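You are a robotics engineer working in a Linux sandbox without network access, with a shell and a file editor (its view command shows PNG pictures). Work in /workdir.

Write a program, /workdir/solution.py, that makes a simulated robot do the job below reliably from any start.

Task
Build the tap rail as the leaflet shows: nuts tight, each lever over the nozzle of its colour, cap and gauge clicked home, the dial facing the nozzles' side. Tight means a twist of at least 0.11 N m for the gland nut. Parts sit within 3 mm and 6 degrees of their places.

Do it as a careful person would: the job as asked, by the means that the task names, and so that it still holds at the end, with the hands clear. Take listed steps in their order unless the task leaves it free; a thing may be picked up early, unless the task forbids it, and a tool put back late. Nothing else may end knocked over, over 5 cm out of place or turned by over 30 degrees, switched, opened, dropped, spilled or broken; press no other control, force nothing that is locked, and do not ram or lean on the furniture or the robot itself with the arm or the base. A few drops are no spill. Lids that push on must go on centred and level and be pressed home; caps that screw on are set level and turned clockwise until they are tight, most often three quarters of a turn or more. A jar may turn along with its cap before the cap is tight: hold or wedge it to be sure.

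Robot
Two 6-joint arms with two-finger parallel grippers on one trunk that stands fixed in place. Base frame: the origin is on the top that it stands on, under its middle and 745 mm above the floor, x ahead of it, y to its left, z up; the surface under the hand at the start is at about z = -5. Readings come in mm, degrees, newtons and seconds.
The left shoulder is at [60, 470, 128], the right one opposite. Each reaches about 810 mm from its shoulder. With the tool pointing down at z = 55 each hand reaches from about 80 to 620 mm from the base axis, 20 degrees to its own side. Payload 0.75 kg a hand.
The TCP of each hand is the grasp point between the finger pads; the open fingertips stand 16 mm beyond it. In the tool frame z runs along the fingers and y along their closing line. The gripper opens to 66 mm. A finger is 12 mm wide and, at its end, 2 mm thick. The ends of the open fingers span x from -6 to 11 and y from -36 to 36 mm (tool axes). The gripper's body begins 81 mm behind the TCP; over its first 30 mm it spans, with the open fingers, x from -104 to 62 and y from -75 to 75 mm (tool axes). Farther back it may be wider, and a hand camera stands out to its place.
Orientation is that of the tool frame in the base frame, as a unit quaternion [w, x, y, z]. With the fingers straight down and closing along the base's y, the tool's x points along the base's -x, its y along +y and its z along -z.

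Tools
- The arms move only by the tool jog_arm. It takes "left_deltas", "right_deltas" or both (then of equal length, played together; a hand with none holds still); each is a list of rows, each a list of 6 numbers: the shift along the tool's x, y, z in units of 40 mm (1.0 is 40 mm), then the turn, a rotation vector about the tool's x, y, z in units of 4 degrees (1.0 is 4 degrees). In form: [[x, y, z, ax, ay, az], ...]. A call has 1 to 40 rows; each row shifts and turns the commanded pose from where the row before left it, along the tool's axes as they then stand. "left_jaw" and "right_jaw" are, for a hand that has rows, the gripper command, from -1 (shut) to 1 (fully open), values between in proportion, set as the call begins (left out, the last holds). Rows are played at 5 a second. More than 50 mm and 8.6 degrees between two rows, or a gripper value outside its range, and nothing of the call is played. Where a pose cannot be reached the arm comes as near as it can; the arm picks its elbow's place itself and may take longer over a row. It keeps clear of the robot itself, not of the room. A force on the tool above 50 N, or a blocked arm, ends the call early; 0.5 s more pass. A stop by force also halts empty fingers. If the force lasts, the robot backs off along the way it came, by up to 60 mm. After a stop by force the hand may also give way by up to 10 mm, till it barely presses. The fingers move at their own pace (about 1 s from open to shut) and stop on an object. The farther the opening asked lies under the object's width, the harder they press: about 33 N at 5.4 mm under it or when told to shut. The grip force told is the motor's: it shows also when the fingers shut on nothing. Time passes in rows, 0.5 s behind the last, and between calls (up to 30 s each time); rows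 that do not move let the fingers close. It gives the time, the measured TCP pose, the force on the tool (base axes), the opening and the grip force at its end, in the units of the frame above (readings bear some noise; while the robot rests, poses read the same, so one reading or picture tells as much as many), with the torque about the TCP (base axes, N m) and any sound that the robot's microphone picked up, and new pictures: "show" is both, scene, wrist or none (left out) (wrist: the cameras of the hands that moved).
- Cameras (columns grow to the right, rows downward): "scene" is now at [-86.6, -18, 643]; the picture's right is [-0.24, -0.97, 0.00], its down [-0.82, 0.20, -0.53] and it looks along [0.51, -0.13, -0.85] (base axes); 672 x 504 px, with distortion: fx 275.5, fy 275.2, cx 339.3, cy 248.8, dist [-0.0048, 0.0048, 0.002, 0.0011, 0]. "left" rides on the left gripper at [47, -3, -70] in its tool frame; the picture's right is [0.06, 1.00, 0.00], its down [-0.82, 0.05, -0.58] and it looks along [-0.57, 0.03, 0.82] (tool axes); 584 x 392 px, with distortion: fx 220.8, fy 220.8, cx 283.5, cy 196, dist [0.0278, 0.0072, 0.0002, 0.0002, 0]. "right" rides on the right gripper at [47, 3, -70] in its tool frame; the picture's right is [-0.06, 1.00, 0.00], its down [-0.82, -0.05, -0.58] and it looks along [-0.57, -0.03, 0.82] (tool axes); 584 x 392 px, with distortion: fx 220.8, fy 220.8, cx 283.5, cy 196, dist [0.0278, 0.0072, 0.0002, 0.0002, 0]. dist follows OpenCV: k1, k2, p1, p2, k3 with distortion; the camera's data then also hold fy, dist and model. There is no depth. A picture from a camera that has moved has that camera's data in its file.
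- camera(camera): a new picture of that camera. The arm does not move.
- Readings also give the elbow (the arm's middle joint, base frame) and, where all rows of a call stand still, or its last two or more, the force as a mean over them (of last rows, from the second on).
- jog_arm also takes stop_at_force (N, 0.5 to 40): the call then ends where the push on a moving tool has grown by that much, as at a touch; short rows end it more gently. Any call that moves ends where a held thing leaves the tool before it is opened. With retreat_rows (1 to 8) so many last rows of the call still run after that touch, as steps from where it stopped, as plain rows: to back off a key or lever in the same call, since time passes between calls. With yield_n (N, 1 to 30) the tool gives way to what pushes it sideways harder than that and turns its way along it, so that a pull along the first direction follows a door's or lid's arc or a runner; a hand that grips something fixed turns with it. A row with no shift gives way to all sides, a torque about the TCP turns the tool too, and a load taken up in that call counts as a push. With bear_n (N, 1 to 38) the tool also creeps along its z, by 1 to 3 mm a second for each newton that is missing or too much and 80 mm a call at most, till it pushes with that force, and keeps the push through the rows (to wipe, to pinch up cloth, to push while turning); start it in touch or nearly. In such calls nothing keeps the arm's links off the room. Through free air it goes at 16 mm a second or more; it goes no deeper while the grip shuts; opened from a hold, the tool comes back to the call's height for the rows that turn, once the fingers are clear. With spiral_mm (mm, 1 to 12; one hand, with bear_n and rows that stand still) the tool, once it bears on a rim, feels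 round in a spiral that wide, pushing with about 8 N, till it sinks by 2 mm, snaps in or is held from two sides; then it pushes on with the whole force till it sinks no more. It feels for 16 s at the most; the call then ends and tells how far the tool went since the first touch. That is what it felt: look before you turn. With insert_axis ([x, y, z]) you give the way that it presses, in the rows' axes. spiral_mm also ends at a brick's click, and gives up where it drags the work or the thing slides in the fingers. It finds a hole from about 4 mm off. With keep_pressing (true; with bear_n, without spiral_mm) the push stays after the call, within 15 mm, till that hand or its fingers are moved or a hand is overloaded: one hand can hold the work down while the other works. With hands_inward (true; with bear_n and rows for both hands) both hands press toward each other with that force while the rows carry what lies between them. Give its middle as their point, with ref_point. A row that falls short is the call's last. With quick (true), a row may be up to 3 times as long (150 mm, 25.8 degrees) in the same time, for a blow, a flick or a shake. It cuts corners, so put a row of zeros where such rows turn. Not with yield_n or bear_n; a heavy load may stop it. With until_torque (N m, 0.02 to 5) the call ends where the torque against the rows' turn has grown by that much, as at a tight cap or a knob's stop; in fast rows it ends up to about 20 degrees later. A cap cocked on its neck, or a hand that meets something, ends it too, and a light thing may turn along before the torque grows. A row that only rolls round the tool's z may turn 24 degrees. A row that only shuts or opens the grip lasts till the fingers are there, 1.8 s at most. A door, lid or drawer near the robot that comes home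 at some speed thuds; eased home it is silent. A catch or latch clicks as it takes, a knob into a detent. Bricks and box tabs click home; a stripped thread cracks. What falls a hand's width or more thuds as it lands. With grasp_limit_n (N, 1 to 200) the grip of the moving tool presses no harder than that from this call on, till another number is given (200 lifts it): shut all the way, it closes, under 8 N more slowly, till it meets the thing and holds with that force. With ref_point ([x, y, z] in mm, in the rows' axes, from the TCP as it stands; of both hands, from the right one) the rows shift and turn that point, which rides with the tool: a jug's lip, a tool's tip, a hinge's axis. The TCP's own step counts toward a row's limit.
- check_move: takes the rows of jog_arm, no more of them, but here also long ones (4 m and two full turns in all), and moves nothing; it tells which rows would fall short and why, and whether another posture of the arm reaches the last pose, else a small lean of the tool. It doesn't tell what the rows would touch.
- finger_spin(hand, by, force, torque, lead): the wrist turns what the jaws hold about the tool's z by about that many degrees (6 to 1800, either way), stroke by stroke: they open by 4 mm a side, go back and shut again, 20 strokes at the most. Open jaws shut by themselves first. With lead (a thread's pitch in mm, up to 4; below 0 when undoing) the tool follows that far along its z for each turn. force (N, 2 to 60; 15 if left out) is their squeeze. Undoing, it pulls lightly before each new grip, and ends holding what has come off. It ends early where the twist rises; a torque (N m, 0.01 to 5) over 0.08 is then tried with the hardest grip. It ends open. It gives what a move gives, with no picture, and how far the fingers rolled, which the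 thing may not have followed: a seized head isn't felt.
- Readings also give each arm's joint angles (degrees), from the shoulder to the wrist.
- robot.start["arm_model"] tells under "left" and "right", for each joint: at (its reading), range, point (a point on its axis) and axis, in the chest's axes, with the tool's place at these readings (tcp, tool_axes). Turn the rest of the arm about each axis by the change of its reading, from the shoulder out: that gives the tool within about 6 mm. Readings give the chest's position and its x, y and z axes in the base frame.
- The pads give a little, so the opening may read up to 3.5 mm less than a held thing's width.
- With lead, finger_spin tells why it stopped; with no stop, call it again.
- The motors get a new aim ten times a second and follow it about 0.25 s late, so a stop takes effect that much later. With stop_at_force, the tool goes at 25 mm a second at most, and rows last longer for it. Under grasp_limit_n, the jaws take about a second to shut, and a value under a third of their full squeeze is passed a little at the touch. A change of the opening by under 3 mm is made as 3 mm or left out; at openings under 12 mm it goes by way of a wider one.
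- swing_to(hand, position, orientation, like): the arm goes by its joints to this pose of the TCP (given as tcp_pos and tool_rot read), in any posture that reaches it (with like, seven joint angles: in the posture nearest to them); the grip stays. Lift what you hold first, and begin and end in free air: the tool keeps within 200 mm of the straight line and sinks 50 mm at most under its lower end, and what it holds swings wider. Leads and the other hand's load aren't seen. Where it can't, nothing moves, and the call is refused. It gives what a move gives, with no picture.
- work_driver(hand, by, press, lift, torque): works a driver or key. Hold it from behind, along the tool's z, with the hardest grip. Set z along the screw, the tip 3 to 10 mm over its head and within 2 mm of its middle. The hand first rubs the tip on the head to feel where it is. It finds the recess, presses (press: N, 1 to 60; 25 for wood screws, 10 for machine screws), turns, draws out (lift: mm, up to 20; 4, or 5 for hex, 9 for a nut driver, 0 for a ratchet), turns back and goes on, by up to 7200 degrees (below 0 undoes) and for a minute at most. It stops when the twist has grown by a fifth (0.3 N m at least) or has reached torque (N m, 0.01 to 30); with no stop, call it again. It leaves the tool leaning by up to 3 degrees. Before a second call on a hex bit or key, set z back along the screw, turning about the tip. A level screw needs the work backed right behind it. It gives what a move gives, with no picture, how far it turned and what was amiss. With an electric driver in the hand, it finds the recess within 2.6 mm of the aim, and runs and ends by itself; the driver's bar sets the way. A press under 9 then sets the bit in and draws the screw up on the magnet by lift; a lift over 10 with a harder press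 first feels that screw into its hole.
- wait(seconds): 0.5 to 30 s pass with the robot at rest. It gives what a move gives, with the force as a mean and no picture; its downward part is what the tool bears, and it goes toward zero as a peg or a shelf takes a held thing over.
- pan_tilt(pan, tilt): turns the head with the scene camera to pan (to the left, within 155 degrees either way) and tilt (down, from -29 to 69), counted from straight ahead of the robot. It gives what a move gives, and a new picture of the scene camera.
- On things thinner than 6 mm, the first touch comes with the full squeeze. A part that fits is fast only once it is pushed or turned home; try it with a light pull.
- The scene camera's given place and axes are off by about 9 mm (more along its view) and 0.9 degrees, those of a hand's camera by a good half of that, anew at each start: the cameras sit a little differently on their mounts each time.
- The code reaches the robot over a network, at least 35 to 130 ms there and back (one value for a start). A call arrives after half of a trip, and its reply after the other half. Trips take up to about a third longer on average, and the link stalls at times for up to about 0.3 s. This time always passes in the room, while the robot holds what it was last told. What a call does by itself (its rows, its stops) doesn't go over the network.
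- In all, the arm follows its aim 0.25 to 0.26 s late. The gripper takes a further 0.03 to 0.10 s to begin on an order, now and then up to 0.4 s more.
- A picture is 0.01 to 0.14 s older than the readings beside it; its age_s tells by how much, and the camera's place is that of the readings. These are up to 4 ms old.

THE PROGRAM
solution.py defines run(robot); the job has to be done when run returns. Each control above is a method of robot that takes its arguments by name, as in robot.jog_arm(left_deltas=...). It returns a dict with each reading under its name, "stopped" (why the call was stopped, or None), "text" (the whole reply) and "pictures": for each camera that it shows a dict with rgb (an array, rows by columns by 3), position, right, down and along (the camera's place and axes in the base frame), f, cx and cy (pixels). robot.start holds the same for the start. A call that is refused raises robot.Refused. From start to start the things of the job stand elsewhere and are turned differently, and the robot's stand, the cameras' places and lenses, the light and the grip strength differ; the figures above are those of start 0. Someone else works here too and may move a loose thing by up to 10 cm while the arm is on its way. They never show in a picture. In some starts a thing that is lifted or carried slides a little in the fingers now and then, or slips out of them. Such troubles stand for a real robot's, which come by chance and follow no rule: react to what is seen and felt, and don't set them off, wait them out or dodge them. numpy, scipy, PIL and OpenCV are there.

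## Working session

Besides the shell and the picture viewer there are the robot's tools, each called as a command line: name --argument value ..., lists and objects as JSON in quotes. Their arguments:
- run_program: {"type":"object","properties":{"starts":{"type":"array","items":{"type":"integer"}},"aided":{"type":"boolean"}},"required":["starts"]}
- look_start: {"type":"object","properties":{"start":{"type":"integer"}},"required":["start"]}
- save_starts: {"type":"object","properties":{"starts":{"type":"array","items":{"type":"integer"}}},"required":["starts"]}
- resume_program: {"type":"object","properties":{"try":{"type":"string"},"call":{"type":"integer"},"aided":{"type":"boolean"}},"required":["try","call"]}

Start 0 reads:
t: 0.0
left_tcp_pos: [340.7, 88.2, 213.3]
left_tool_rot: [-0.005, 0.003, 1.0, 0.007]
left_ft_force: [0.6, -0.1, -0.5]
left_wrist_torque: [0.02, -0.02, 0.01]
left_gripper_width: 66.0
left_grasp_force: 0.0
left_joint angles: [53.7, 24.7, 0.0, 58.2, 0.0, 98.1, 53.3]
left_elbow: [166.0, 325.0, 375.8]
right_tcp_pos: [353.7, -220.9, 244.3]
right_tool_rot: [-0.006, -0.002, 1.0, -0.005]
right_ft_force: [-0.1, 0.8, -0.7]
right_wrist_torque: [-0.01, -0.01, 0.01]
right_gripper_width: 66.0
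right_grasp_force: 0.1
right_joint angles: [40.3, 5.8, 0.0, 79.7, 0.0, 95.5, 40.0]
right_elbow: [128.1, -412.0, 419.8]
chest position: [0.1, 0.1, 128.1]
chest axes: [[1.0, 0.0, 0.0], [0.0, 1.0, 0.0], [0.0, 0.0, 1.0]]
head pan, tilt: [-13.8, 58.1]
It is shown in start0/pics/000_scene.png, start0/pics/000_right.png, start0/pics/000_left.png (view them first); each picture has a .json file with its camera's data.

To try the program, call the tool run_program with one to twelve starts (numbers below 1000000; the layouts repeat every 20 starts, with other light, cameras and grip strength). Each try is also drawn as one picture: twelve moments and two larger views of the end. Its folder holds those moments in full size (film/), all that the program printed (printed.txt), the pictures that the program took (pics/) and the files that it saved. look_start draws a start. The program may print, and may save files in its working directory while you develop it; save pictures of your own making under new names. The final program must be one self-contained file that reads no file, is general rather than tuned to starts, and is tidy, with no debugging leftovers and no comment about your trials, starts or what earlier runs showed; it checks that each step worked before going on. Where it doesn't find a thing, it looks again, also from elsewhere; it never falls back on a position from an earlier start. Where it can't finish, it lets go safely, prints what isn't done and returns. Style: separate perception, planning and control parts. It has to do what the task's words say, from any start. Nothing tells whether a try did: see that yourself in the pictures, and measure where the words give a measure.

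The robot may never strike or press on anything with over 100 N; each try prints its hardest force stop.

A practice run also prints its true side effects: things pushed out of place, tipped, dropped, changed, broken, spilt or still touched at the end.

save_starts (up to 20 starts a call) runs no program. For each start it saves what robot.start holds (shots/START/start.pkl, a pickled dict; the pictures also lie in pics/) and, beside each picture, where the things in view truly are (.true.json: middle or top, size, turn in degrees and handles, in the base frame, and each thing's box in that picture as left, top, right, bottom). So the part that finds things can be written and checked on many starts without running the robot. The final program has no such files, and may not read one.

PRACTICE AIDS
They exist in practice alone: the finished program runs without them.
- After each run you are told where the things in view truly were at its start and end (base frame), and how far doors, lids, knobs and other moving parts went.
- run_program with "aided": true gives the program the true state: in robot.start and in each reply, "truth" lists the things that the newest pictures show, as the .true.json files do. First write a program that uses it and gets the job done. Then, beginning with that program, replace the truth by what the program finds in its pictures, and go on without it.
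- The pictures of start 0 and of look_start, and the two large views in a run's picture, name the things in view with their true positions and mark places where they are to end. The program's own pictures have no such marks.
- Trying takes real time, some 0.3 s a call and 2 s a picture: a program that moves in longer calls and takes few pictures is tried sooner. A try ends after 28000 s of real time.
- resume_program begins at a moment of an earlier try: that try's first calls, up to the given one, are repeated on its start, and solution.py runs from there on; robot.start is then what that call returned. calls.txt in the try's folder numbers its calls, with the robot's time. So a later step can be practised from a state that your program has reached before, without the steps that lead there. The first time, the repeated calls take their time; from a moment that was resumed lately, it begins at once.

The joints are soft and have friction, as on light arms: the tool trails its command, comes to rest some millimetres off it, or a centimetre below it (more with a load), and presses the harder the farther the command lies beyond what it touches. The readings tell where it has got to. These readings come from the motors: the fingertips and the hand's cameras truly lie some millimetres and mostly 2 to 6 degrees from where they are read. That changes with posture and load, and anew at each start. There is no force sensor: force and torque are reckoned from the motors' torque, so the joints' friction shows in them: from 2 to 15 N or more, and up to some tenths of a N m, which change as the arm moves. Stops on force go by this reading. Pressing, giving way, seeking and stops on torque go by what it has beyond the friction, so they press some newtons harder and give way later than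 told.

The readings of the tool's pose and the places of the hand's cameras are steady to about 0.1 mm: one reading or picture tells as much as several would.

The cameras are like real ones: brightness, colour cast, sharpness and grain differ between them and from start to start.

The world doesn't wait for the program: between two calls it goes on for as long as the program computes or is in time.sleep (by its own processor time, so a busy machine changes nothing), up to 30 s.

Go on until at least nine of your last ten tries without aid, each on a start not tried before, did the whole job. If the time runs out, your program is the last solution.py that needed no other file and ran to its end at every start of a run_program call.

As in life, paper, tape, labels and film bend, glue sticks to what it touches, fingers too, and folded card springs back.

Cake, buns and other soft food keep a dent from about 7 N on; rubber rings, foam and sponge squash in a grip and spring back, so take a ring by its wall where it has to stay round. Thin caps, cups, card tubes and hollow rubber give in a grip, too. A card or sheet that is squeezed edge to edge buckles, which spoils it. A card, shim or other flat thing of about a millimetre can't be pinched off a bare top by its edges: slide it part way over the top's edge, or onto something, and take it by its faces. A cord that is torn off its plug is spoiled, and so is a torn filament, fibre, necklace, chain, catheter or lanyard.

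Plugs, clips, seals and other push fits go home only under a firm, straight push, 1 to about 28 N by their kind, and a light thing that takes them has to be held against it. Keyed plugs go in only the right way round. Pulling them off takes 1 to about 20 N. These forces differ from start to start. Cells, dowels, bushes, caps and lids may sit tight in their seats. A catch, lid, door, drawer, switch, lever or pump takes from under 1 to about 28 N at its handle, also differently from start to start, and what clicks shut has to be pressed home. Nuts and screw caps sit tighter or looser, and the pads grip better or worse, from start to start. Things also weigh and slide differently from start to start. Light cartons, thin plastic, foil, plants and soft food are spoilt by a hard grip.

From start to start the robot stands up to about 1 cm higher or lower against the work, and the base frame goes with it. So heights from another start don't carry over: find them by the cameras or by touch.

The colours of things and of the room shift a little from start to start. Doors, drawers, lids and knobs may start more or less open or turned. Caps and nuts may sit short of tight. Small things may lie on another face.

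```bash
cd /workdir; ls -laR . | head -50; cat start0/pics/*.json; nproc; free -g; python3 -c "import cv2, scipy, numpy; print(cv2.__version__, scipy.__version__, numpy.__version__)"; pip list 2>/dev/null | head -80
```

```text
.:
total 16
drwxr-xr-x  4 agent agent 4096 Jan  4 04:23 .
drwxr-xr-x 22 root  root  4096 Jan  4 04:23 ..
drwxr-xr-x  2 agent agent 4096 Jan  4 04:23 pics
drwxr-xr-x  3 agent agent 4096 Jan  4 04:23 start0

./pics:
total 8
drwxr-xr-x 2 agent agent 4096 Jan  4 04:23 .
drwxr-xr-x 4 agent agent 4096 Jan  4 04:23 ..

./start0:
total 12
drwxr-xr-x 3 agent agent 4096 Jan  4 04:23 .
drwxr-xr-x 4 agent agent 4096 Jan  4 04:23 ..
drwxr-xr-x 2 agent agent 4096 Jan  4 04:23 pics

./start0/pics:
total 1060
drwxr-xr-x 2 agent agent   4096 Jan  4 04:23 .
drwxr-xr-x 3 agent agent   4096 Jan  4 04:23 ..
-rw-r--r-- 1 agent agent    270 Jan  1  1970 000_left.json
-rw-r--r-- 1 agent agent 343479 Jan  1  1970 000_left.png
-rw-r--r-- 1 agent agent    271 Jan  1  1970 000_right.json
-rw-r--r-- 1 agent agent 275360 Jan  1  1970 000_right.png
-rw-r--r-- 1 agent agent    272 Jan  1  1970 000_scene.json
-rw-r--r-- 1 agent agent 442347 Jan  1  1970 000_scene.png
{"position": [294.0, 84.8, 283.6], "right": [-0.0564, 0.9983, 0.0136], "down": [0.8224, 0.0387, 0.5675], "along": [0.566, 0.0433, -0.8232], "f": 220.8, "cx": 283.5, "cy": 196.0, "fy": 220.8, "dist": [0.0278, 0.0072, 0.0002, 0.0002, 0], "model": "radial", "age_s": 0.029}{"position": [306.5, -217.1, 314.6], "right": [0.0533, 0.9985, -0.012], "down": [0.824, -0.0372, 0.5654], "along": [0.5641, -0.04, -0.8247], "f": 220.8, "cx": 283.5, "cy": 196.0, "fy": 220.8, "dist": [0.0278, 0.0072, 0.0002, 0.0002, 0], "model": "radial", "age_s": 0.018}{"position": [-86.6, -18.0, 643.0], "right": [-0.2392, -0.971, 0.0], "down": [-0.8244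, 0.2031, -0.5283], "along": [0.5129, -0.1264, -0.8491], "f": 275.5, "cx": 339.3, "cy": 248.8, "fy": 275.2, "dist": [-0.0048, 0.0048, 0.002, 0.0011, 0], "model": "radial", "age_s": 0.019}2
               total        used        free      shared  buff/cache   available
Mem:               3           0           3           0           0           3
Swap:              0           0           0
4.12.0 1.16.1 2.3.5
```

View /workdir/start0/pics/000_scene.png

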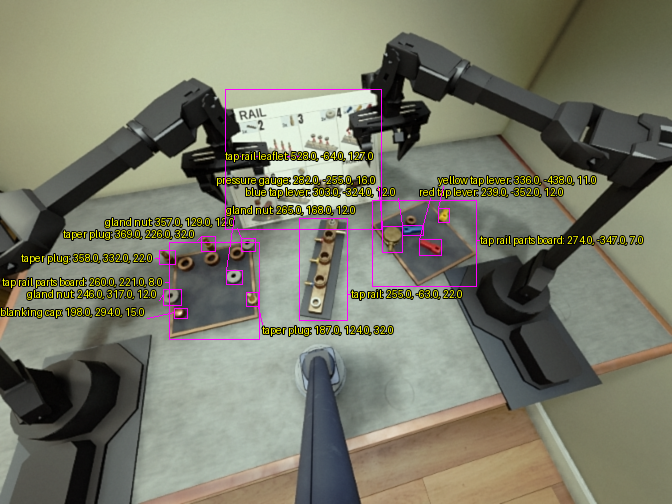

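View /workdir/start0/pics/000_right.png

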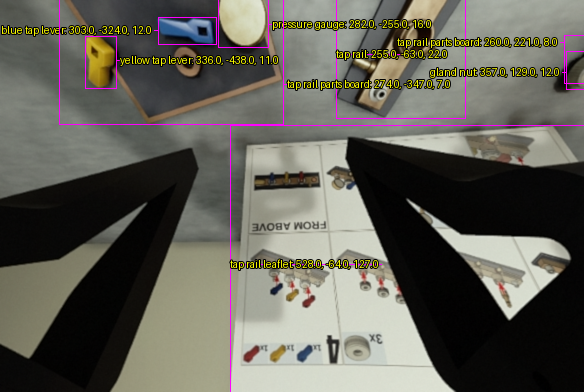

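View /workdir/start0/pics/000_left.png

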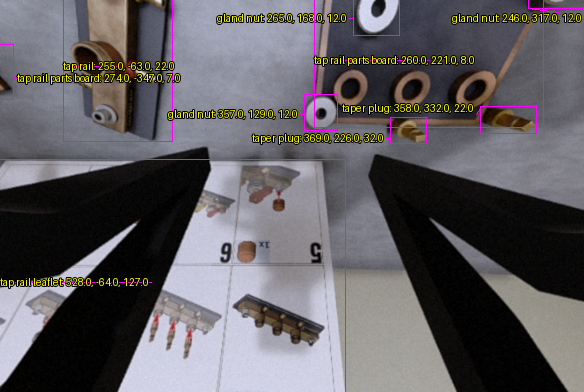

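save_starts --starts '[0,1,2,3,4,5,6,7,8,9,10,11,12,13,14,15,16,17,18,19]'

```text
shots/0: start.pkl, pics/000_scene.true.json, pics/000_right.true.json, pics/000_left.true.json
shots/1: start.pkl, pics/000_scene.true.json, pics/000_right.true.json, pics/000_left.true.json
shots/2: start.pkl, pics/000_scene.true.json, pics/000_right.true.json, pics/000_left.true.json
shots/3: start.pkl, pics/000_scene.true.json, pics/000_right.true.json, pics/000_left.true.json
shots/4: start.pkl, pics/000_scene.true.json, pics/000_right.true.json, pics/000_left.true.json
shots/5: start.pkl, pics/000_scene.true.json, pics/000_right.true.json, pics/000_left.true.json
shots/6: start.pkl, pics/000_scene.true.json, pics/000_right.true.json, pics/000_left.true.json
shots/7: start.pkl, pics/000_scene.true.json, pics/000_right.true.json, pics/000_left.true.json
shots/8: start.pkl, pics/000_scene.true.json, pics/000_right.true.json, pics/000_left.true.json
shots/9: start.pkl, pics/000_scene.true.json, pics/000_right.true.json, pics/000_left.true.json
shots/10: start.pkl, pics/000_scene.true.json, pics/000_right.true.json, pics/000_left.true.json
shots/11: start.pkl, pics/000_scene.true.json, pics/000_right.true.json, pics/000_left.true.json
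shots/12: start.pkl, pics/000_scene.true.json, pics/000_right.true.json, pics/000_left.true.json
shots/13: start.pkl, pics/000_scene.true.json, pics/000_right.true.json, pics/000_left.true.json
shots/14: start.pkl, pics/000_scene.true.json, pics/000_right.true.json, pics/000_left.true.json
shots/15: start.pkl, pics/000_scene.true.json, pics/000_right.true.json, pics/000_left.true.json
shots/16: start.pkl, pics/000_scene.true.json, pics/000_right.true.json, pics/000_left.true.json
shots/17: start.pkl, pics/000_scene.true.json, pics/000_right.true.json, pics/000_left.true.json
shots/18: start.pkl, pics/000_scene.true.json, pics/000_right.true.json, pics/000_left.true.json
shots/19: start.pkl, pics/000_scene.true.json, pics/000_right.true.json, pics/000_left.true.json
```

look_start --start 1

```text
t: 0.0
left_tcp_pos: [338.0, 100.6, 246.1]
left_tool_rot: [-0.005, 0.003, 1.0, 0.007]
left_ft_force: [-1.1, -0.7, 0.0]
left_wrist_torque: [0.03, -0.04, 0.0]
left_gripper_width: 66.0
left_grasp_force: 0.0
left_joint angles: [53.0, 23.2, 0.0, 54.2, 0.0, 103.6, 52.7]
left_elbow: [164.1, 331.9, 379.9]
right_tcp_pos: [362.6, -205.2, 218.7]
right_tool_rot: [-0.006, -0.003, 1.0, -0.006]
right_ft_force: [0.5, -0.3, -0.5]
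right_wrist_torque: [-0.01, 0.04, -0.01]
right_gripper_width: 66.0
right_grasp_force: 0.1
right_joint angles: [41.2, 9.0, 0.0, 80.4, 0.0, 91.6, 40.8]
right_elbow: [138.8, -400.0, 414.8]
chest position: [0.1, 0.1, 128.0]
chest axes: [[1.0, 0.0, 0.0], [0.0, 1.0, 0.0], [0.0, 0.0, 1.0]]
head pan, tilt: [-5.7, 60.1]
pictures: runs/002_start1/pics/000_scene.png, runs/002_start1/pics/000_right.png, runs/002_start1/pics/000_left.png
```

```bash
cd /workdir; cat shots/0/pics/000_scene.true.json; echo; python3 -c "
import pickle
d=pickle.load(open('shots/0/start.pkl','rb'))
for k,v in d.items():
    if k=='pictures':
        for c,p in v.items(): print(c,{a:(b if a!='rgb' else b.shape) for a,b in p.items()})
    else: print(k,':',v)
"
```

```text
{"time_s": 0.0, "things": [{"name": "tap rail", "centre": [255.0, -63.0, 22.0], "size": [290.0, 79.0, 54.0], "yaw": 158.0, "tilt": 0, "foot_top_z": [-5.0, 49.0], "box": [299, 218, 347, 320]}, {"name": "taper plug", "centre": [369.0, 226.0, 32.0], "size": [20.0, 20.0, 55.0], "yaw": 14.0, "tilt": 0, "foot_top_z": [5.0, 60.0], "box": [201, 236, 215, 251]}, {"name": "red tap lever", "centre": [239.0, -352.0, 12.0], "size": [20.0, 56.0, 14.0], "yaw": 134.0, "tilt": 0, "foot_top_z": [5.0, 19.0], "box": [419, 239, 441, 255]}, {"name": "taper plug", "centre": [187.0, 124.0, 32.0], "size": [20.0, 20.0, 55.0], "yaw": -41.0, "tilt": 0, "foot_top_z": [5.0, 60.0], "box": [246, 292, 258, 306]}, {"name": "yellow tap lever", "centre": [336.0, -438.0, 11.0], "size": [20.0, 56.0, 14.0], "yaw": 45.0, "tilt": 20, "foot_top_z": [-6.0, 27.0], "box": [438, 208, 449, 222]}, {"name": "taper plug", "centre": [358.0, 332.0, 22.0], "size": [20.0, 20.0, 55.0], "yaw": -125.0, "tilt": 0, "foot_top_z": [-5.0, 50.0], "box": [159, 250, 175, 264]}, {"name": "blue tap lever",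 "centre": [303.0, -324.0, 12.0], "size": [20.0, 56.0, 14.0], "yaw": -6.0, "tilt": 0, "foot_top_z": [5.0, 19.0], "box": [402, 225, 423, 235]}, {"name": "gland nut", "centre": [357.0, 129.0, 12.0], "size": [36.0, 36.0, 14.0], "yaw": 130.0, "tilt": 0, "foot_top_z": [5.0, 19.0], "box": [241, 238, 255, 251]}, {"name": "gland nut", "centre": [246.0, 317.0, 12.0], "size": [36.0, 36.0, 14.0], "yaw": -12.0, "tilt": 0, "foot_top_z": [5.0, 19.0], "box": [163, 289, 181, 305]}, {"name": "gland nut", "centre": [265.0, 168.0, 12.0], "size": [36.0, 36.0, 14.0], "yaw": -83.0, "tilt": 0, "foot_top_z": [5.0, 19.0], "box": [226, 270, 242, 284]}, {"name": "blanking cap", "centre": [198.0, 294.0, 15.0], "size": [22.0, 22.0, 20.0], "yaw": 74.0, "tilt": 0, "foot_top_z": [5.0, 25.0], "box": [174, 308, 187, 318]}, {"name": "pressure gauge", "centre": [282.0, -255.0, 16.0], "size": [50.0, 22.0, 76.0], "yaw": 65.0, "tilt": 90, "foot_top_z": [5.0, 27.0], "box": [382, 226, 402, 252]}, {"name": "tap rail parts board", "centre": [260.0, 221.0, 8.0], "size": [200.0, 220.0, 26.0], "yaw": -89.0, "tilt": 0, "foot_top_z": [-5.0, 21.0], "box": [169, 242, 259, 339]}, {"name": "tap rail leaflet", "centre": [528.0, -64.0, 127.0], "size": [420.0, 193.0, 265.0], "yaw": -87.0, "tilt": 0, "foot_top_z": [-5.0, 260.0], "box": [225, 89, 381, 229]}, {"name": "tap rail parts board", "centre": [274.0, -347.0, 7.0], "size": [200.0, 220.0, 25.0], "yaw": -75.0, "tilt": 0, "foot_top_z": [-5.0, 20.0], "box": [372, 200, 476, 286]}]}
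stopped : None
text : t: 0.0
left_tcp_pos: [340.7, 88.2, 213.3]
left_tool_rot: [-0.005, 0.003, 1.0, 0.007]
left_ft_force: [0.6, -0.1, -0.5]
left_wrist_torque: [0.02, -0.02, 0.01]
left_gripper_width: 66.0
left_grasp_force: 0.0
left_joint angles: [53.7, 24.7, 0.0, 58.2, 0.0, 98.1, 53.3]
left_elbow: [166.0, 325.0, 375.8]
right_tcp_pos: [353.7, -220.9, 244.3]
right_tool_rot: [-0.006, -0.002, 1.0, -0.005]
right_ft_force: [-0.1, 0.8, -0.7]
right_wrist_torque: [-0.01, -0.01, 0.01]
right_gripper_width: 66.0
right_grasp_force: 0.1
right_joint angles: [40.3, 5.8, 0.0, 79.7, 0.0, 95.5, 40.0]
right_elbow: [128.1, -412.0, 419.8]
chest position: [0.1, 0.1, 128.1]
chest axes: [[1.0, 0.0, 0.0], [0.0, 1.0, 0.0], [0.0, 0.0, 1.0]]
head pan, tilt: [-13.8, 58.1]
t : 0.0
left_tcp_pos : [340.7, 88.2, 213.3]
left_tool_rot : [-0.005, 0.003, 1.0, 0.007]
left_ft_force : [0.6, -0.1, -0.5]
left_wrist_torque : [0.02, -0.02, 0.01]
left_gripper_width : 66.0
left_grasp_force : 0.0
left_joint angles : [53.7, 24.7, 0.0, 58.2, 0.0, 98.1, 53.3]
left_elbow : [166.0, 325.0, 375.8]
right_tcp_pos : [353.7, -220.9, 244.3]
right_tool_rot : [-0.006, -0.002, 1.0, -0.005]
right_ft_force : [-0.1, 0.8, -0.7]
right_wrist_torque : [-0.01, -0.01, 0.01]
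right_gripper_width : 66.0
right_grasp_force : 0.1
right_joint angles : [40.3, 5.8, 0.0, 79.7, 0.0, 95.5, 40.0]
right_elbow : [128.1, -412.0, 419.8]
chest position : [0.1, 0.1, 128.1]
chest axes : [[1.0, 0.0, 0.0], [0.0, 1.0, 0.0], [0.0, 0.0, 1.0]]
head pan, tilt : [-13.8, 58.1]
scene {'position': array([-86.6, -18. , 643. ]), 'right': array([-0.2392, -0.971 ,  0.    ]), 'down': array([-0.8244,  0.2031, -0.5283]), 'along': array([ 0.5129, -0.1264, -0.8491]), 'f': 275.5, 'cx': 339.3, 'cy': 248.8, 'fy': 275.2, 'dist': array([-0.0048,  0.0048,  0.002 ,  0.0011,  0.    ]), 'model': 'radial', 'age_s': 0.019, 'rgb': (504, 672, 3)}
right {'position': array([ 306.5, -217.1,  314.6]), 'right': array([ 0.0533,  0.9985, -0.012 ]), 'down': array([ 0.824 , -0.0372,  0.5654]), 'along': array([ 0.5641, -0.04  , -0.8247]), 'f': 220.8, 'cx': 283.5, 'cy': 196.0, 'fy': 220.8, 'dist': array([0.0278, 0.0072, 0.0002, 0.0002, 0.    ]), 'model': 'radial', 'age_s': 0.018, 'rgb': (392, 584, 3)}
left {'position': array([294. ,  84.8, 283.6]), 'right': array([-0.0564,  0.9983,  0.0136]), 'down': array([0.8224, 0.0387, 0.5675]), 'along': array([ 0.566 ,  0.0433, -0.8232]), 'f': 220.8, 'cx': 283.5, 'cy': 196.0, 'fy': 220.8, 'dist': array([0.0278, 0.0072, 0.0002, 0.0002, 0.    ]), 'model': 'radial', 'age_s': 0.029, 'rgb': (392, 584, 3)}
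arm_model : {'left': {'at': [53.68, 24.68, 0.0, 58.17, 0.02, 98.13, 53.32], 'range': [[-175.0, 175.0], [-104.0, 70.0], [0.0, 0.0], [2.0, 178.0], [-175.0, 175.0], [-105.0, 126.0], [-175.0, 175.0]], 'point': [[60.0, 470.0, -48.0], [60.0, 470.0, 0.0], [60.0, 470.0, 0.0], [166.2, 325.5, 247.8], [283.8, 165.6, 272.7], [342.6, 85.6, 285.1], [341.5, 87.1, 180.4]], 'axis': [[0.0, 0.0, -1.0], [0.8057, 0.5923, 0.0], [0.0, 0.0, 0.0], [0.8057, 0.5923, 0.0], [-0.5877, 0.7994, -0.1245], [0.8057, 0.5923, -0.0004], [0.0104, -0.0134, 0.9999]], 'slides': [False, False, False, False, False, False, False], 'tcp': [340.5, 88.3, 85.4], 'tool_axes': [[-0.9999, 0.0054, 0.0097], [0.0055, 0.9999, 0.0134], [-0.0096, 0.0134, -0.9999]]}, 'right': {'at': [40.33, 5.8, 0.0, 79.7, -0.02, 95.47, 40.04], 'range': [[-175.0, 175.0], [-104.0, 70.0], [0.0, 0.0], [2.0, 178.0], [-175.0, 175.0], [-105.0, 126.0], [-175.0, 175.0]], 'point': [[60.0, -470.0, -48.0], [60.0, -470.0, 0.0], [60.0, -470.0, 0.0], [128.3, -412.0, 292.5], [280.3, -283.0, 308.2], [356.3, -218.5, 316.0], [354.9, -219.7, 211.3]], 'axis': [[0.0, 0.0, 1.0], [-0.6472, 0.7623, 0.0], [0.0, 0.0, 0.0], [-0.6472, 0.7623, 0.0], [0.76, 0.6452, 0.0785], [-0.6472, 0.7623, -0.0004], [-0.0127, -0.0112, -0.9999]], 'slides': [False, False, False, False, False, False, False], 'tcp': [353.8, -220.7, 116.3], 'tool_axes': [[-0.9999, -0.0042, 0.0119], [-0.0044, 0.9999, -0.0112], [-0.0119, -0.0112, -0.9999]]}}
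```

View /workdir/runs/002_start1/pics/000_scene.png

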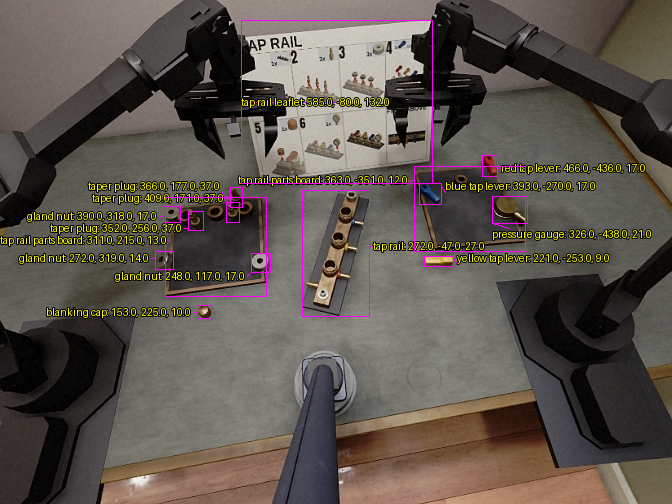

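```bash
cd /workdir; python3 -c "
import json,pickle
for s in range(20):
    th={}
    d=pickle.load(open(f'shots/{s}/start.pkl','rb'))
    print('---',s, d['left_tcp_pos'],d['right_tcp_pos'],d['head pan, tilt'])
    t=json.load(open(f'shots/{s}/pics/000_scene.true.json'))['things']
    for x in sorted(t,key=lambda x:x['name']):
        ex={k:v for k,v in x.items() if k not in('name','centre','size','yaw','tilt','foot_top_z','box')}
        print('  ',x['name'][:14].ljust(14),[int(v) for v in x['centre']],[int(v) for v in x['size']],int(x['yaw']),x['tilt'],[int(v) for v in x['foot_top_z']],ex or '')
" > layouts.txt; head -170 layouts.txt
```

```text
--- 0 [340.7, 88.2, 213.3] [353.7, -220.9, 244.3] [-13.8, 58.1]
   blanking cap   [198, 294, 15] [22, 22, 20] 74 0 [5, 25] 
   blue tap lever [303, -324, 12] [20, 56, 14] -6 0 [5, 19] 
   gland nut      [357, 129, 12] [36, 36, 14] 130 0 [5, 19] 
   gland nut      [246, 317, 12] [36, 36, 14] -12 0 [5, 19] 
   gland nut      [265, 168, 12] [36, 36, 14] -83 0 [5, 19] 
   pressure gauge [282, -255, 16] [50, 22, 76] 65 90 [5, 27] 
   red tap lever  [239, -352, 12] [20, 56, 14] 134 0 [5, 19] 
   tap rail       [255, -63, 22] [290, 79, 54] 158 0 [-5, 49] 
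   tap rail leafl [528, -64, 127] [420, 193, 265] -87 0 [-5, 260] 
   tap rail parts [260, 221, 8] [200, 220, 26] -89 0 [-5, 21] 
   tap rail parts [274, -347, 7] [200, 220, 25] -75 0 [-5, 20] 
   taper plug     [369, 226, 32] [20, 20, 55] 14 0 [5, 60] 
   taper plug     [187, 124, 32] [20, 20, 55] -41 0 [5, 60] 
   taper plug     [358, 332, 22] [20, 20, 55] -125 0 [-5, 50] 
   yellow tap lev [336, -438, 11] [20, 56, 14] 45 20 [-6, 27] 
--- 1 [338.0, 100.6, 246.1] [362.6, -205.2, 218.7] [-5.7, 60.1]
   blanking cap   [153, 225, 10] [22, 22, 20] 27 0 [0, 20] 
   blue tap lever [393, -270, 17] [20, 56, 14] -59 0 [10, 24] 
   gland nut      [272, 319, 14] [36, 36, 14] 13 28 [-2, 30] 
   gland nut      [390, 318, 17] [36, 36, 14] 46 0 [10, 24] 
   gland nut      [248, 117, 17] [36, 36, 14] 10 0 [10, 24] 
   pressure gauge [326, -438, 21] [50, 22, 76] 129 90 [10, 32] 
   red tap lever  [466, -436, 17] [20, 56, 14] -90 0 [10, 24] 
   tap rail       [272, -47, 27] [290, 79, 54] -19 0 [0, 54] 
   tap rail leafl [585, -80, 132] [420, 193, 265] -86 0 [0, 265] 
   tap rail parts [363, -351, 12] [200, 220, 25] -90 0 [0, 25] 
   tap rail parts [311, 215, 13] [200, 220, 26] -87 0 [0, 26] 
   taper plug     [352, 256, 37] [20, 20, 55] 84 0 [10, 65] 
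   taper plug     [409, 171, 37] [20, 20, 55] -136 0 [10, 65] 
   taper plug     [366, 177, 37] [20, 20, 55] -51 0 [10, 65] 
   yellow tap lev [221, -253, 9] [20, 56, 14] -97 90 [-4, 21] 
--- 2 [328.9, 339.3, 305.0] [288.2, -14.9, 210.4] [6.8, 57.7]
   blanking cap   [240, 387, 13] [22, 22, 20] 75 0 [3, 23] 
   blue tap lever [349, -214, 7] [20, 56, 14] 99 15 [-8, 21] 
   gland nut      [328, 458, 6] [36, 36, 14] 176 23 [-8, 20] 
   gland nut      [258, 465, 7] [36, 36, 14] 155 26 [-10, 23] 
   gland nut      [285, 313, 10] [36, 36, 14] -32 0 [3, 17] 
   pressure gauge [271, -179, 14] [50, 22, 76] 150 90 [3, 25] 
   red tap lever  [260, -111, 10] [20, 56, 14] -86 0 [3, 17] 
   tap rail       [259, 62, 20] [290, 79, 54] -159 0 [-7, 47] 
   tap rail leafl [528, 38, 125] [420, 193, 265] -97 0 [-7, 258] 
   tap rail parts [228, -204, 5] [200, 220, 25] -97 0 [-7, 18] 
   tap rail parts [299, 351, 6] [200, 220, 26] -97 0 [-7, 19] 
   taper plug     [288, 366, 30] [20, 20, 55] 28 0 [3, 58] 
   taper plug     [404, 308, 30] [20, 20, 55] 142 0 [3, 58] 
   taper plug     [208, 298, 30] [20, 20, 55] -5 0 [3, 58] 
   yellow tap lev [306, -293, 10] [20, 56, 14] -116 0 [3, 17] 
--- 3 [367.8, 307.1, 218.9] [350.5, -42.9, 217.1] [4.5, 50.9]
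   blanking cap   [163, 356, 10] [22, 22, 20] 94 90 [-4, 23] 
   blue tap lever [429, -258, 16] [20, 56, 14] 163 0 [9, 23] 
   gland nut      [331, 387, 16] [36, 36, 14] -33 0 [9, 23] 
   gland nut      [228, 416, 16] [36, 36, 14] 121 0 [9, 23] 
   gland nut      [239, 252, 16] [36, 36, 14] -109 0 [9, 23] 
   pressure gauge [235, -130, 15] [50, 22, 76] 163 83 [-6, 37] 
   red tap lever  [483, -246, 16] [20, 56, 14] -157 0 [9, 23] 
   tap rail       [343, 81, 26] [290, 79, 54] -40 0 [-1, 53] 
   tap rail leafl [607, 69, 132] [420, 193, 265] -80 0 [-1, 264] 
   tap rail parts [294, 356, 12] [200, 220, 26] -82 0 [-1, 25] 
   tap rail parts [373, -199, 12] [200, 220, 25] -82 0 [-1, 24] 
   taper plug     [322, 501, 9] [20, 20, 55] 25 87 [-5, 23] 
   taper plug     [359, 323, 37] [20, 20, 55] -61 0 [9, 64] 
   taper plug     [414, 368, 27] [20, 20, 55] 164 0 [-1, 54] 
   yellow tap lev [487, -141, 13] [20, 56, 14] -125 16 [-1, 27] 
--- 4 [318.1, 271.8, 294.5] [286.3, -34.4, 209.8] [6.2, 60.1]
   blanking cap   [227, 417, 12] [22, 22, 20] 135 0 [2, 22] 
   blue tap lever [307, -168, 9] [20, 56, 14] -60 0 [2, 16] 
   gland nut      [299, 425, 6] [36, 36, 14] -37 28 [-11, 24] 
   gland nut      [406, 230, 5] [36, 36, 14] 23 23 [-11, 21] 
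   gland nut      [237, 270, 9] [36, 36, 14] 126 0 [2, 16] 
   pressure gauge [321, -336, 13] [50, 22, 76] -155 90 [2, 24] 
   red tap lever  [204, -349, 1] [20, 56, 14] -19 90 [-11, 14] 
   tap rail       [286, 79, 19] [290, 79, 54] 32 0 [-8, 46] 
   tap rail leafl [534, 5, 125] [420, 193, 265] -97 0 [-8, 257] 
   tap rail parts [236, -232, 4] [200, 220, 25] -102 0 [-8, 17] 
   tap rail parts [297, 318, 5] [200, 220, 26] -97 0 [-8, 18] 
   taper plug     [363, 402, 29] [20, 20, 55] -54 0 [2, 57] 
   taper plug     [322, 313, 29] [20, 20, 55] -120 0 [2, 57] 
   taper plug     [144, 305, 2] [20, 20, 55] -93 87 [-14, 17] 
   yellow tap lev [189, -204, 9] [20, 56, 14] 70 0 [2, 16] 
--- 5 [323.7, 265.0, 282.2] [352.6, -27.7, 211.6] [8.2, 55.3]
   blanking cap   [283, 392, 17] [22, 22, 20] 102 0 [7, 27] 
   blue tap lever [332, -306, 14] [20, 56, 14] -139 0 [7, 21] 
   gland nut      [514, 394, 11] [36, 36, 14] -136 29 [-7, 30] 
   gland nut      [361, 423, 14] [36, 36, 14] 98 0 [7, 21] 
   gland nut      [379, 232, 4] [36, 36, 14] -141 0 [-3, 11] 
   pressure gauge [218, -303, 16] [50, 22, 76] 31 100 [-6, 37] 
   red tap lever  [372, -136, 14] [20, 56, 14] -32 0 [7, 21] 
   tap rail       [306, 104, 24] [290, 79, 54] 13 0 [-3, 51] 
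   tap rail leafl [575, 8, 129] [420, 193, 265] -103 0 [-3, 262] 
   tap rail parts [248, -198, 9] [200, 220, 25] -102 0 [-3, 22] 
   tap rail parts [387, 364, 10] [200, 220, 26] -104 0 [-3, 23] 
   taper plug     [450, 373, 34] [20, 20, 55] 78 0 [7, 62] 
   taper plug     [432, 324, 34] [20, 20, 55] 170 0 [7, 62] 
   taper plug     [465, 268, 34] [20, 20, 55] 164 0 [7, 62] 
   yellow tap lev [234, -207, 14] [20, 56, 14] -44 0 [7, 21] 
--- 6 [330.0, 123.0, 210.1] [329.7, -124.2, 210.0] [-5.5, 59.9]
   blanking cap   [264, 332, 12] [22, 22, 20] 164 0 [1, 22] 
   blue tap lever [264, -294, 8] [20, 56, 14] -170 0 [1, 15] 
   gland nut      [345, 364, 6] [36, 36, 14] -120 30 [-12, 24] 
   gland nut      [418, 149, 7] [36, 36, 14] -129 31 [-12, 25] 
   gland nut      [354, 130, -2] [36, 36, 14] -64 0 [-9, 5] 
   pressure gauge [338, -220, 12] [50, 22, 76] -57 90 [1, 23] 
   red tap lever  [403, -392, 8] [20, 56, 14] -129 0 [1, 15] 
   tap rail       [282, -24, 18] [290, 79, 54] -33 0 [-9, 45] 
   tap rail leafl [600, 9, 124] [420, 193, 265] -89 0 [-9, 257] 
   tap rail parts [353, 258, 4] [200, 220, 26] -93 0 [-9, 17] 
   tap rail parts [319, -301, 4] [200, 220, 25] -93 0 [-9, 16] 
   taper plug     [489, 217, 12] [20, 20, 55] -65 58 [-14, 39] 
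   taper plug     [296, 257, 29] [20, 20, 55] 141 0 [1, 56] 
   taper plug     [244, 168, 29] [20, 20, 55] 62 0 [1, 56] 
   yellow tap lev [253, -396, 8] [20, 56, 14] -109 0 [1, 15] 
--- 7 [335.8, 105.2, 214.3] [335.1, -109.6, 214.2] [-5.3, 54.3]
   blanking cap   [238, 319, 16] [22, 22, 20] -93 0 [6, 26] 
   blue tap lever [406, -272, 13] [20, 56, 14] -66 0 [6, 20] 
   gland nut      [291, 295, 13] [36, 36, 14] -13 0 [6, 20] 
   gland nut      [213, 212, 9] [36, 36, 14] -104 24 [-6, 25] 
   gland nut      [303, 167, 13] [36, 36, 14] -33 0 [6, 20] 
   pressure gauge [235, -279, 17] [50, 22, 76] 2 90 [6, 28] 
   red tap lever  [365, -416, 13] [20, 56, 14] 156 0 [6, 20] 
   tap rail       [329, -65, 23] [290, 79, 54] -97 0 [-4, 50] 
   tap rail leafl [578, -55, 128] [420, 193, 265] -85 0 [-4, 261] 
   tap rail parts [331, 220, 9] [200, 220, 26] -91 0 [-4, 22] 
   tap rail parts [319, -340, 8] [200, 220, 25] -91 0 [-4, 21] 
   taper plug     [413, 177, 33] [20, 20, 55] -180 0 [6, 61] 
   taper plug     [473, 226, 5] [20, 20, 55] -106 87 [-10, 21] 
   taper plug     [400, 218, 33] [20, 20, 55] -54 0 [6, 61] 
   yellow tap lev [437, -411, 10] [20, 56, 14] 40 19 [-5, 25] 
--- 8 [341.0, 241.4, 268.7] [341.7, -83.6, 217.4] [11.2, 54.9]
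   blanking cap   [196, 374, 10] [22, 22, 20] 59 0 [-1, 20] 
   blue tap lever [440, -296, 16] [20, 56, 14] 2 0 [9, 23] 
   gland nut      [342, 437, 13] [36, 36, 14] -69 23 [-2, 28] 
   gland nut      [314, 377, 16] [36, 36, 14] 102 0 [9, 23] 
   gland nut      [346, 234, 16] [36, 36, 14] 26 0 [9, 23] 
   pressure gauge [479, -190, 20] [50, 22, 76] -128 90 [9, 31] 
   red tap lever  [420, -122, 15] [20, 56, 14] -159 17 [-1, 30] 
   tap rail       [308, 48, 26] [290, 79, 54] 173 0 [-1, 53] 
   tap rail leafl [630, 31, 132] [420, 193, 265] -85 0 [-1, 265] 
   tap rail parts [380, -232, 12] [200, 220, 25] -85 0 [-1, 24] 
   tap rail parts [334, 326, 12] [200, 220, 26] -85 0 [-1, 25] 
   taper plug     [439, 381, 37] [20, 20, 55] -130 0 [9, 64] 
   taper plug     [489, 305, 9] [20, 20, 55] -72 87 [-5, 23] 
   taper plug     [282, 322, 37] [20, 20, 55] -168 0 [9, 64] 
   yellow tap lev [316, -226, 16] [20, 56, 14] 160 0 [9, 23] 
--- 9 [353.3, 222.0, 231.6] [338.2, -100.4, 232.3] [14.2, 55.1]
   blanking cap   [162, 354, 0] [22, 22, 20] -131 0 [-10, 10] 
   blue tap lever [348, -242, 7] [20, 56, 14] -131 0 [0, 14] 
   gland nut      [244, 257, 7] [36, 36, 14] -89 0 [0, 14] 
   gland nut      [284, 330, 7] [36, 36, 14] -167 0 [0, 14] 
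   gland nut      [325, 176, -3] [36, 36, 14] -81 0 [-10, 4] 
   pressure gauge [415, -156, 11] [50, 22, 76] 75 90 [0, 22] 
   red tap lever  [405, -332, 5] [20, 56, 14] 23 17 [-10, 20] 
   tap rail       [284, 15, 17] [290, 79, 54] -31 0 [-10, 44] 
   tap rail leafl [615, -5, 123] [420, 193, 265] -82 0 [-10, 255] 
   tap rail parts [310, 319, 3] [200, 220, 26] -83 0 [-10, 16] 
   tap rail parts [370, -226, 3] [200, 220, 25] -86 0 [-10, 15] 
   taper plug     [307, 465, 0] [20, 20, 55] -176 87 [-14, 14] 
   taper plug     [331, 350, 28] [20, 20, 55] -83 0 [0, 55] 
   taper plug     [285, 386, 28] [20, 20, 55] -143 0 [0, 55] 
   yellow tap lev [483, -252, 7] [20, 56, 14] 40 0 [0, 14] 
--- 10 [373.3, 185.9, 214.8] [320.7, -146.9, 266.2] [-3.2, 56.1]
   blanking cap   [123, 289, 15] [22, 22, 20] -109 0 [5, 26] 
   blue tap lever [406, -274, 12] [20, 56, 14] -74 0 [5, 19] 
   gland nut      [189, 346, 10] [36, 36, 14] -74 27 [-6, 25] 
   gland nut      [117, 207, 9] [36, 36, 14] -165 24 [-6, 23] 
   gland nut      [265, 207, 12] [36, 36, 14] 180 0 [5, 19] 
   pressure gauge [278, -417, 16] [50, 22, 76] -148 90 [5, 27] 
   red tap lever  [220, -227, 12] [20, 56, 14] -21 0 [5, 19] 
   tap rail       [240, -13, 22] [290, 79, 54] -145 0 [-5, 49] 
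   tap rail leafl [523, 46, 128] [420, 193, 265] -86 0 [-5, 260] 
```

```bash
cd /workdir; mkdir -p v; python3 -c "
import cv2,pickle,numpy as np
ims=[]
for s in range(20):
    d=pickle.load(open(f'shots/{s}/start.pkl','rb'))
    im=d['pictures']['scene']['rgb'][:,:,::-1].copy()
    cv2.putText(im,str(s),(10,40),0,1.2,(0,0,255),2)
    ims.append(im[:400])
for k in range(0,20,6):
    a=ims[k:k+6]
    while len(a)<6:a.append(a[0]*0)
    cv2.imwrite(f'v/sc{k}.png',np.vstack([np.hstack(a[i:i+2]) for i in (0,2,4)]))
"
```

```text
(no output)
```

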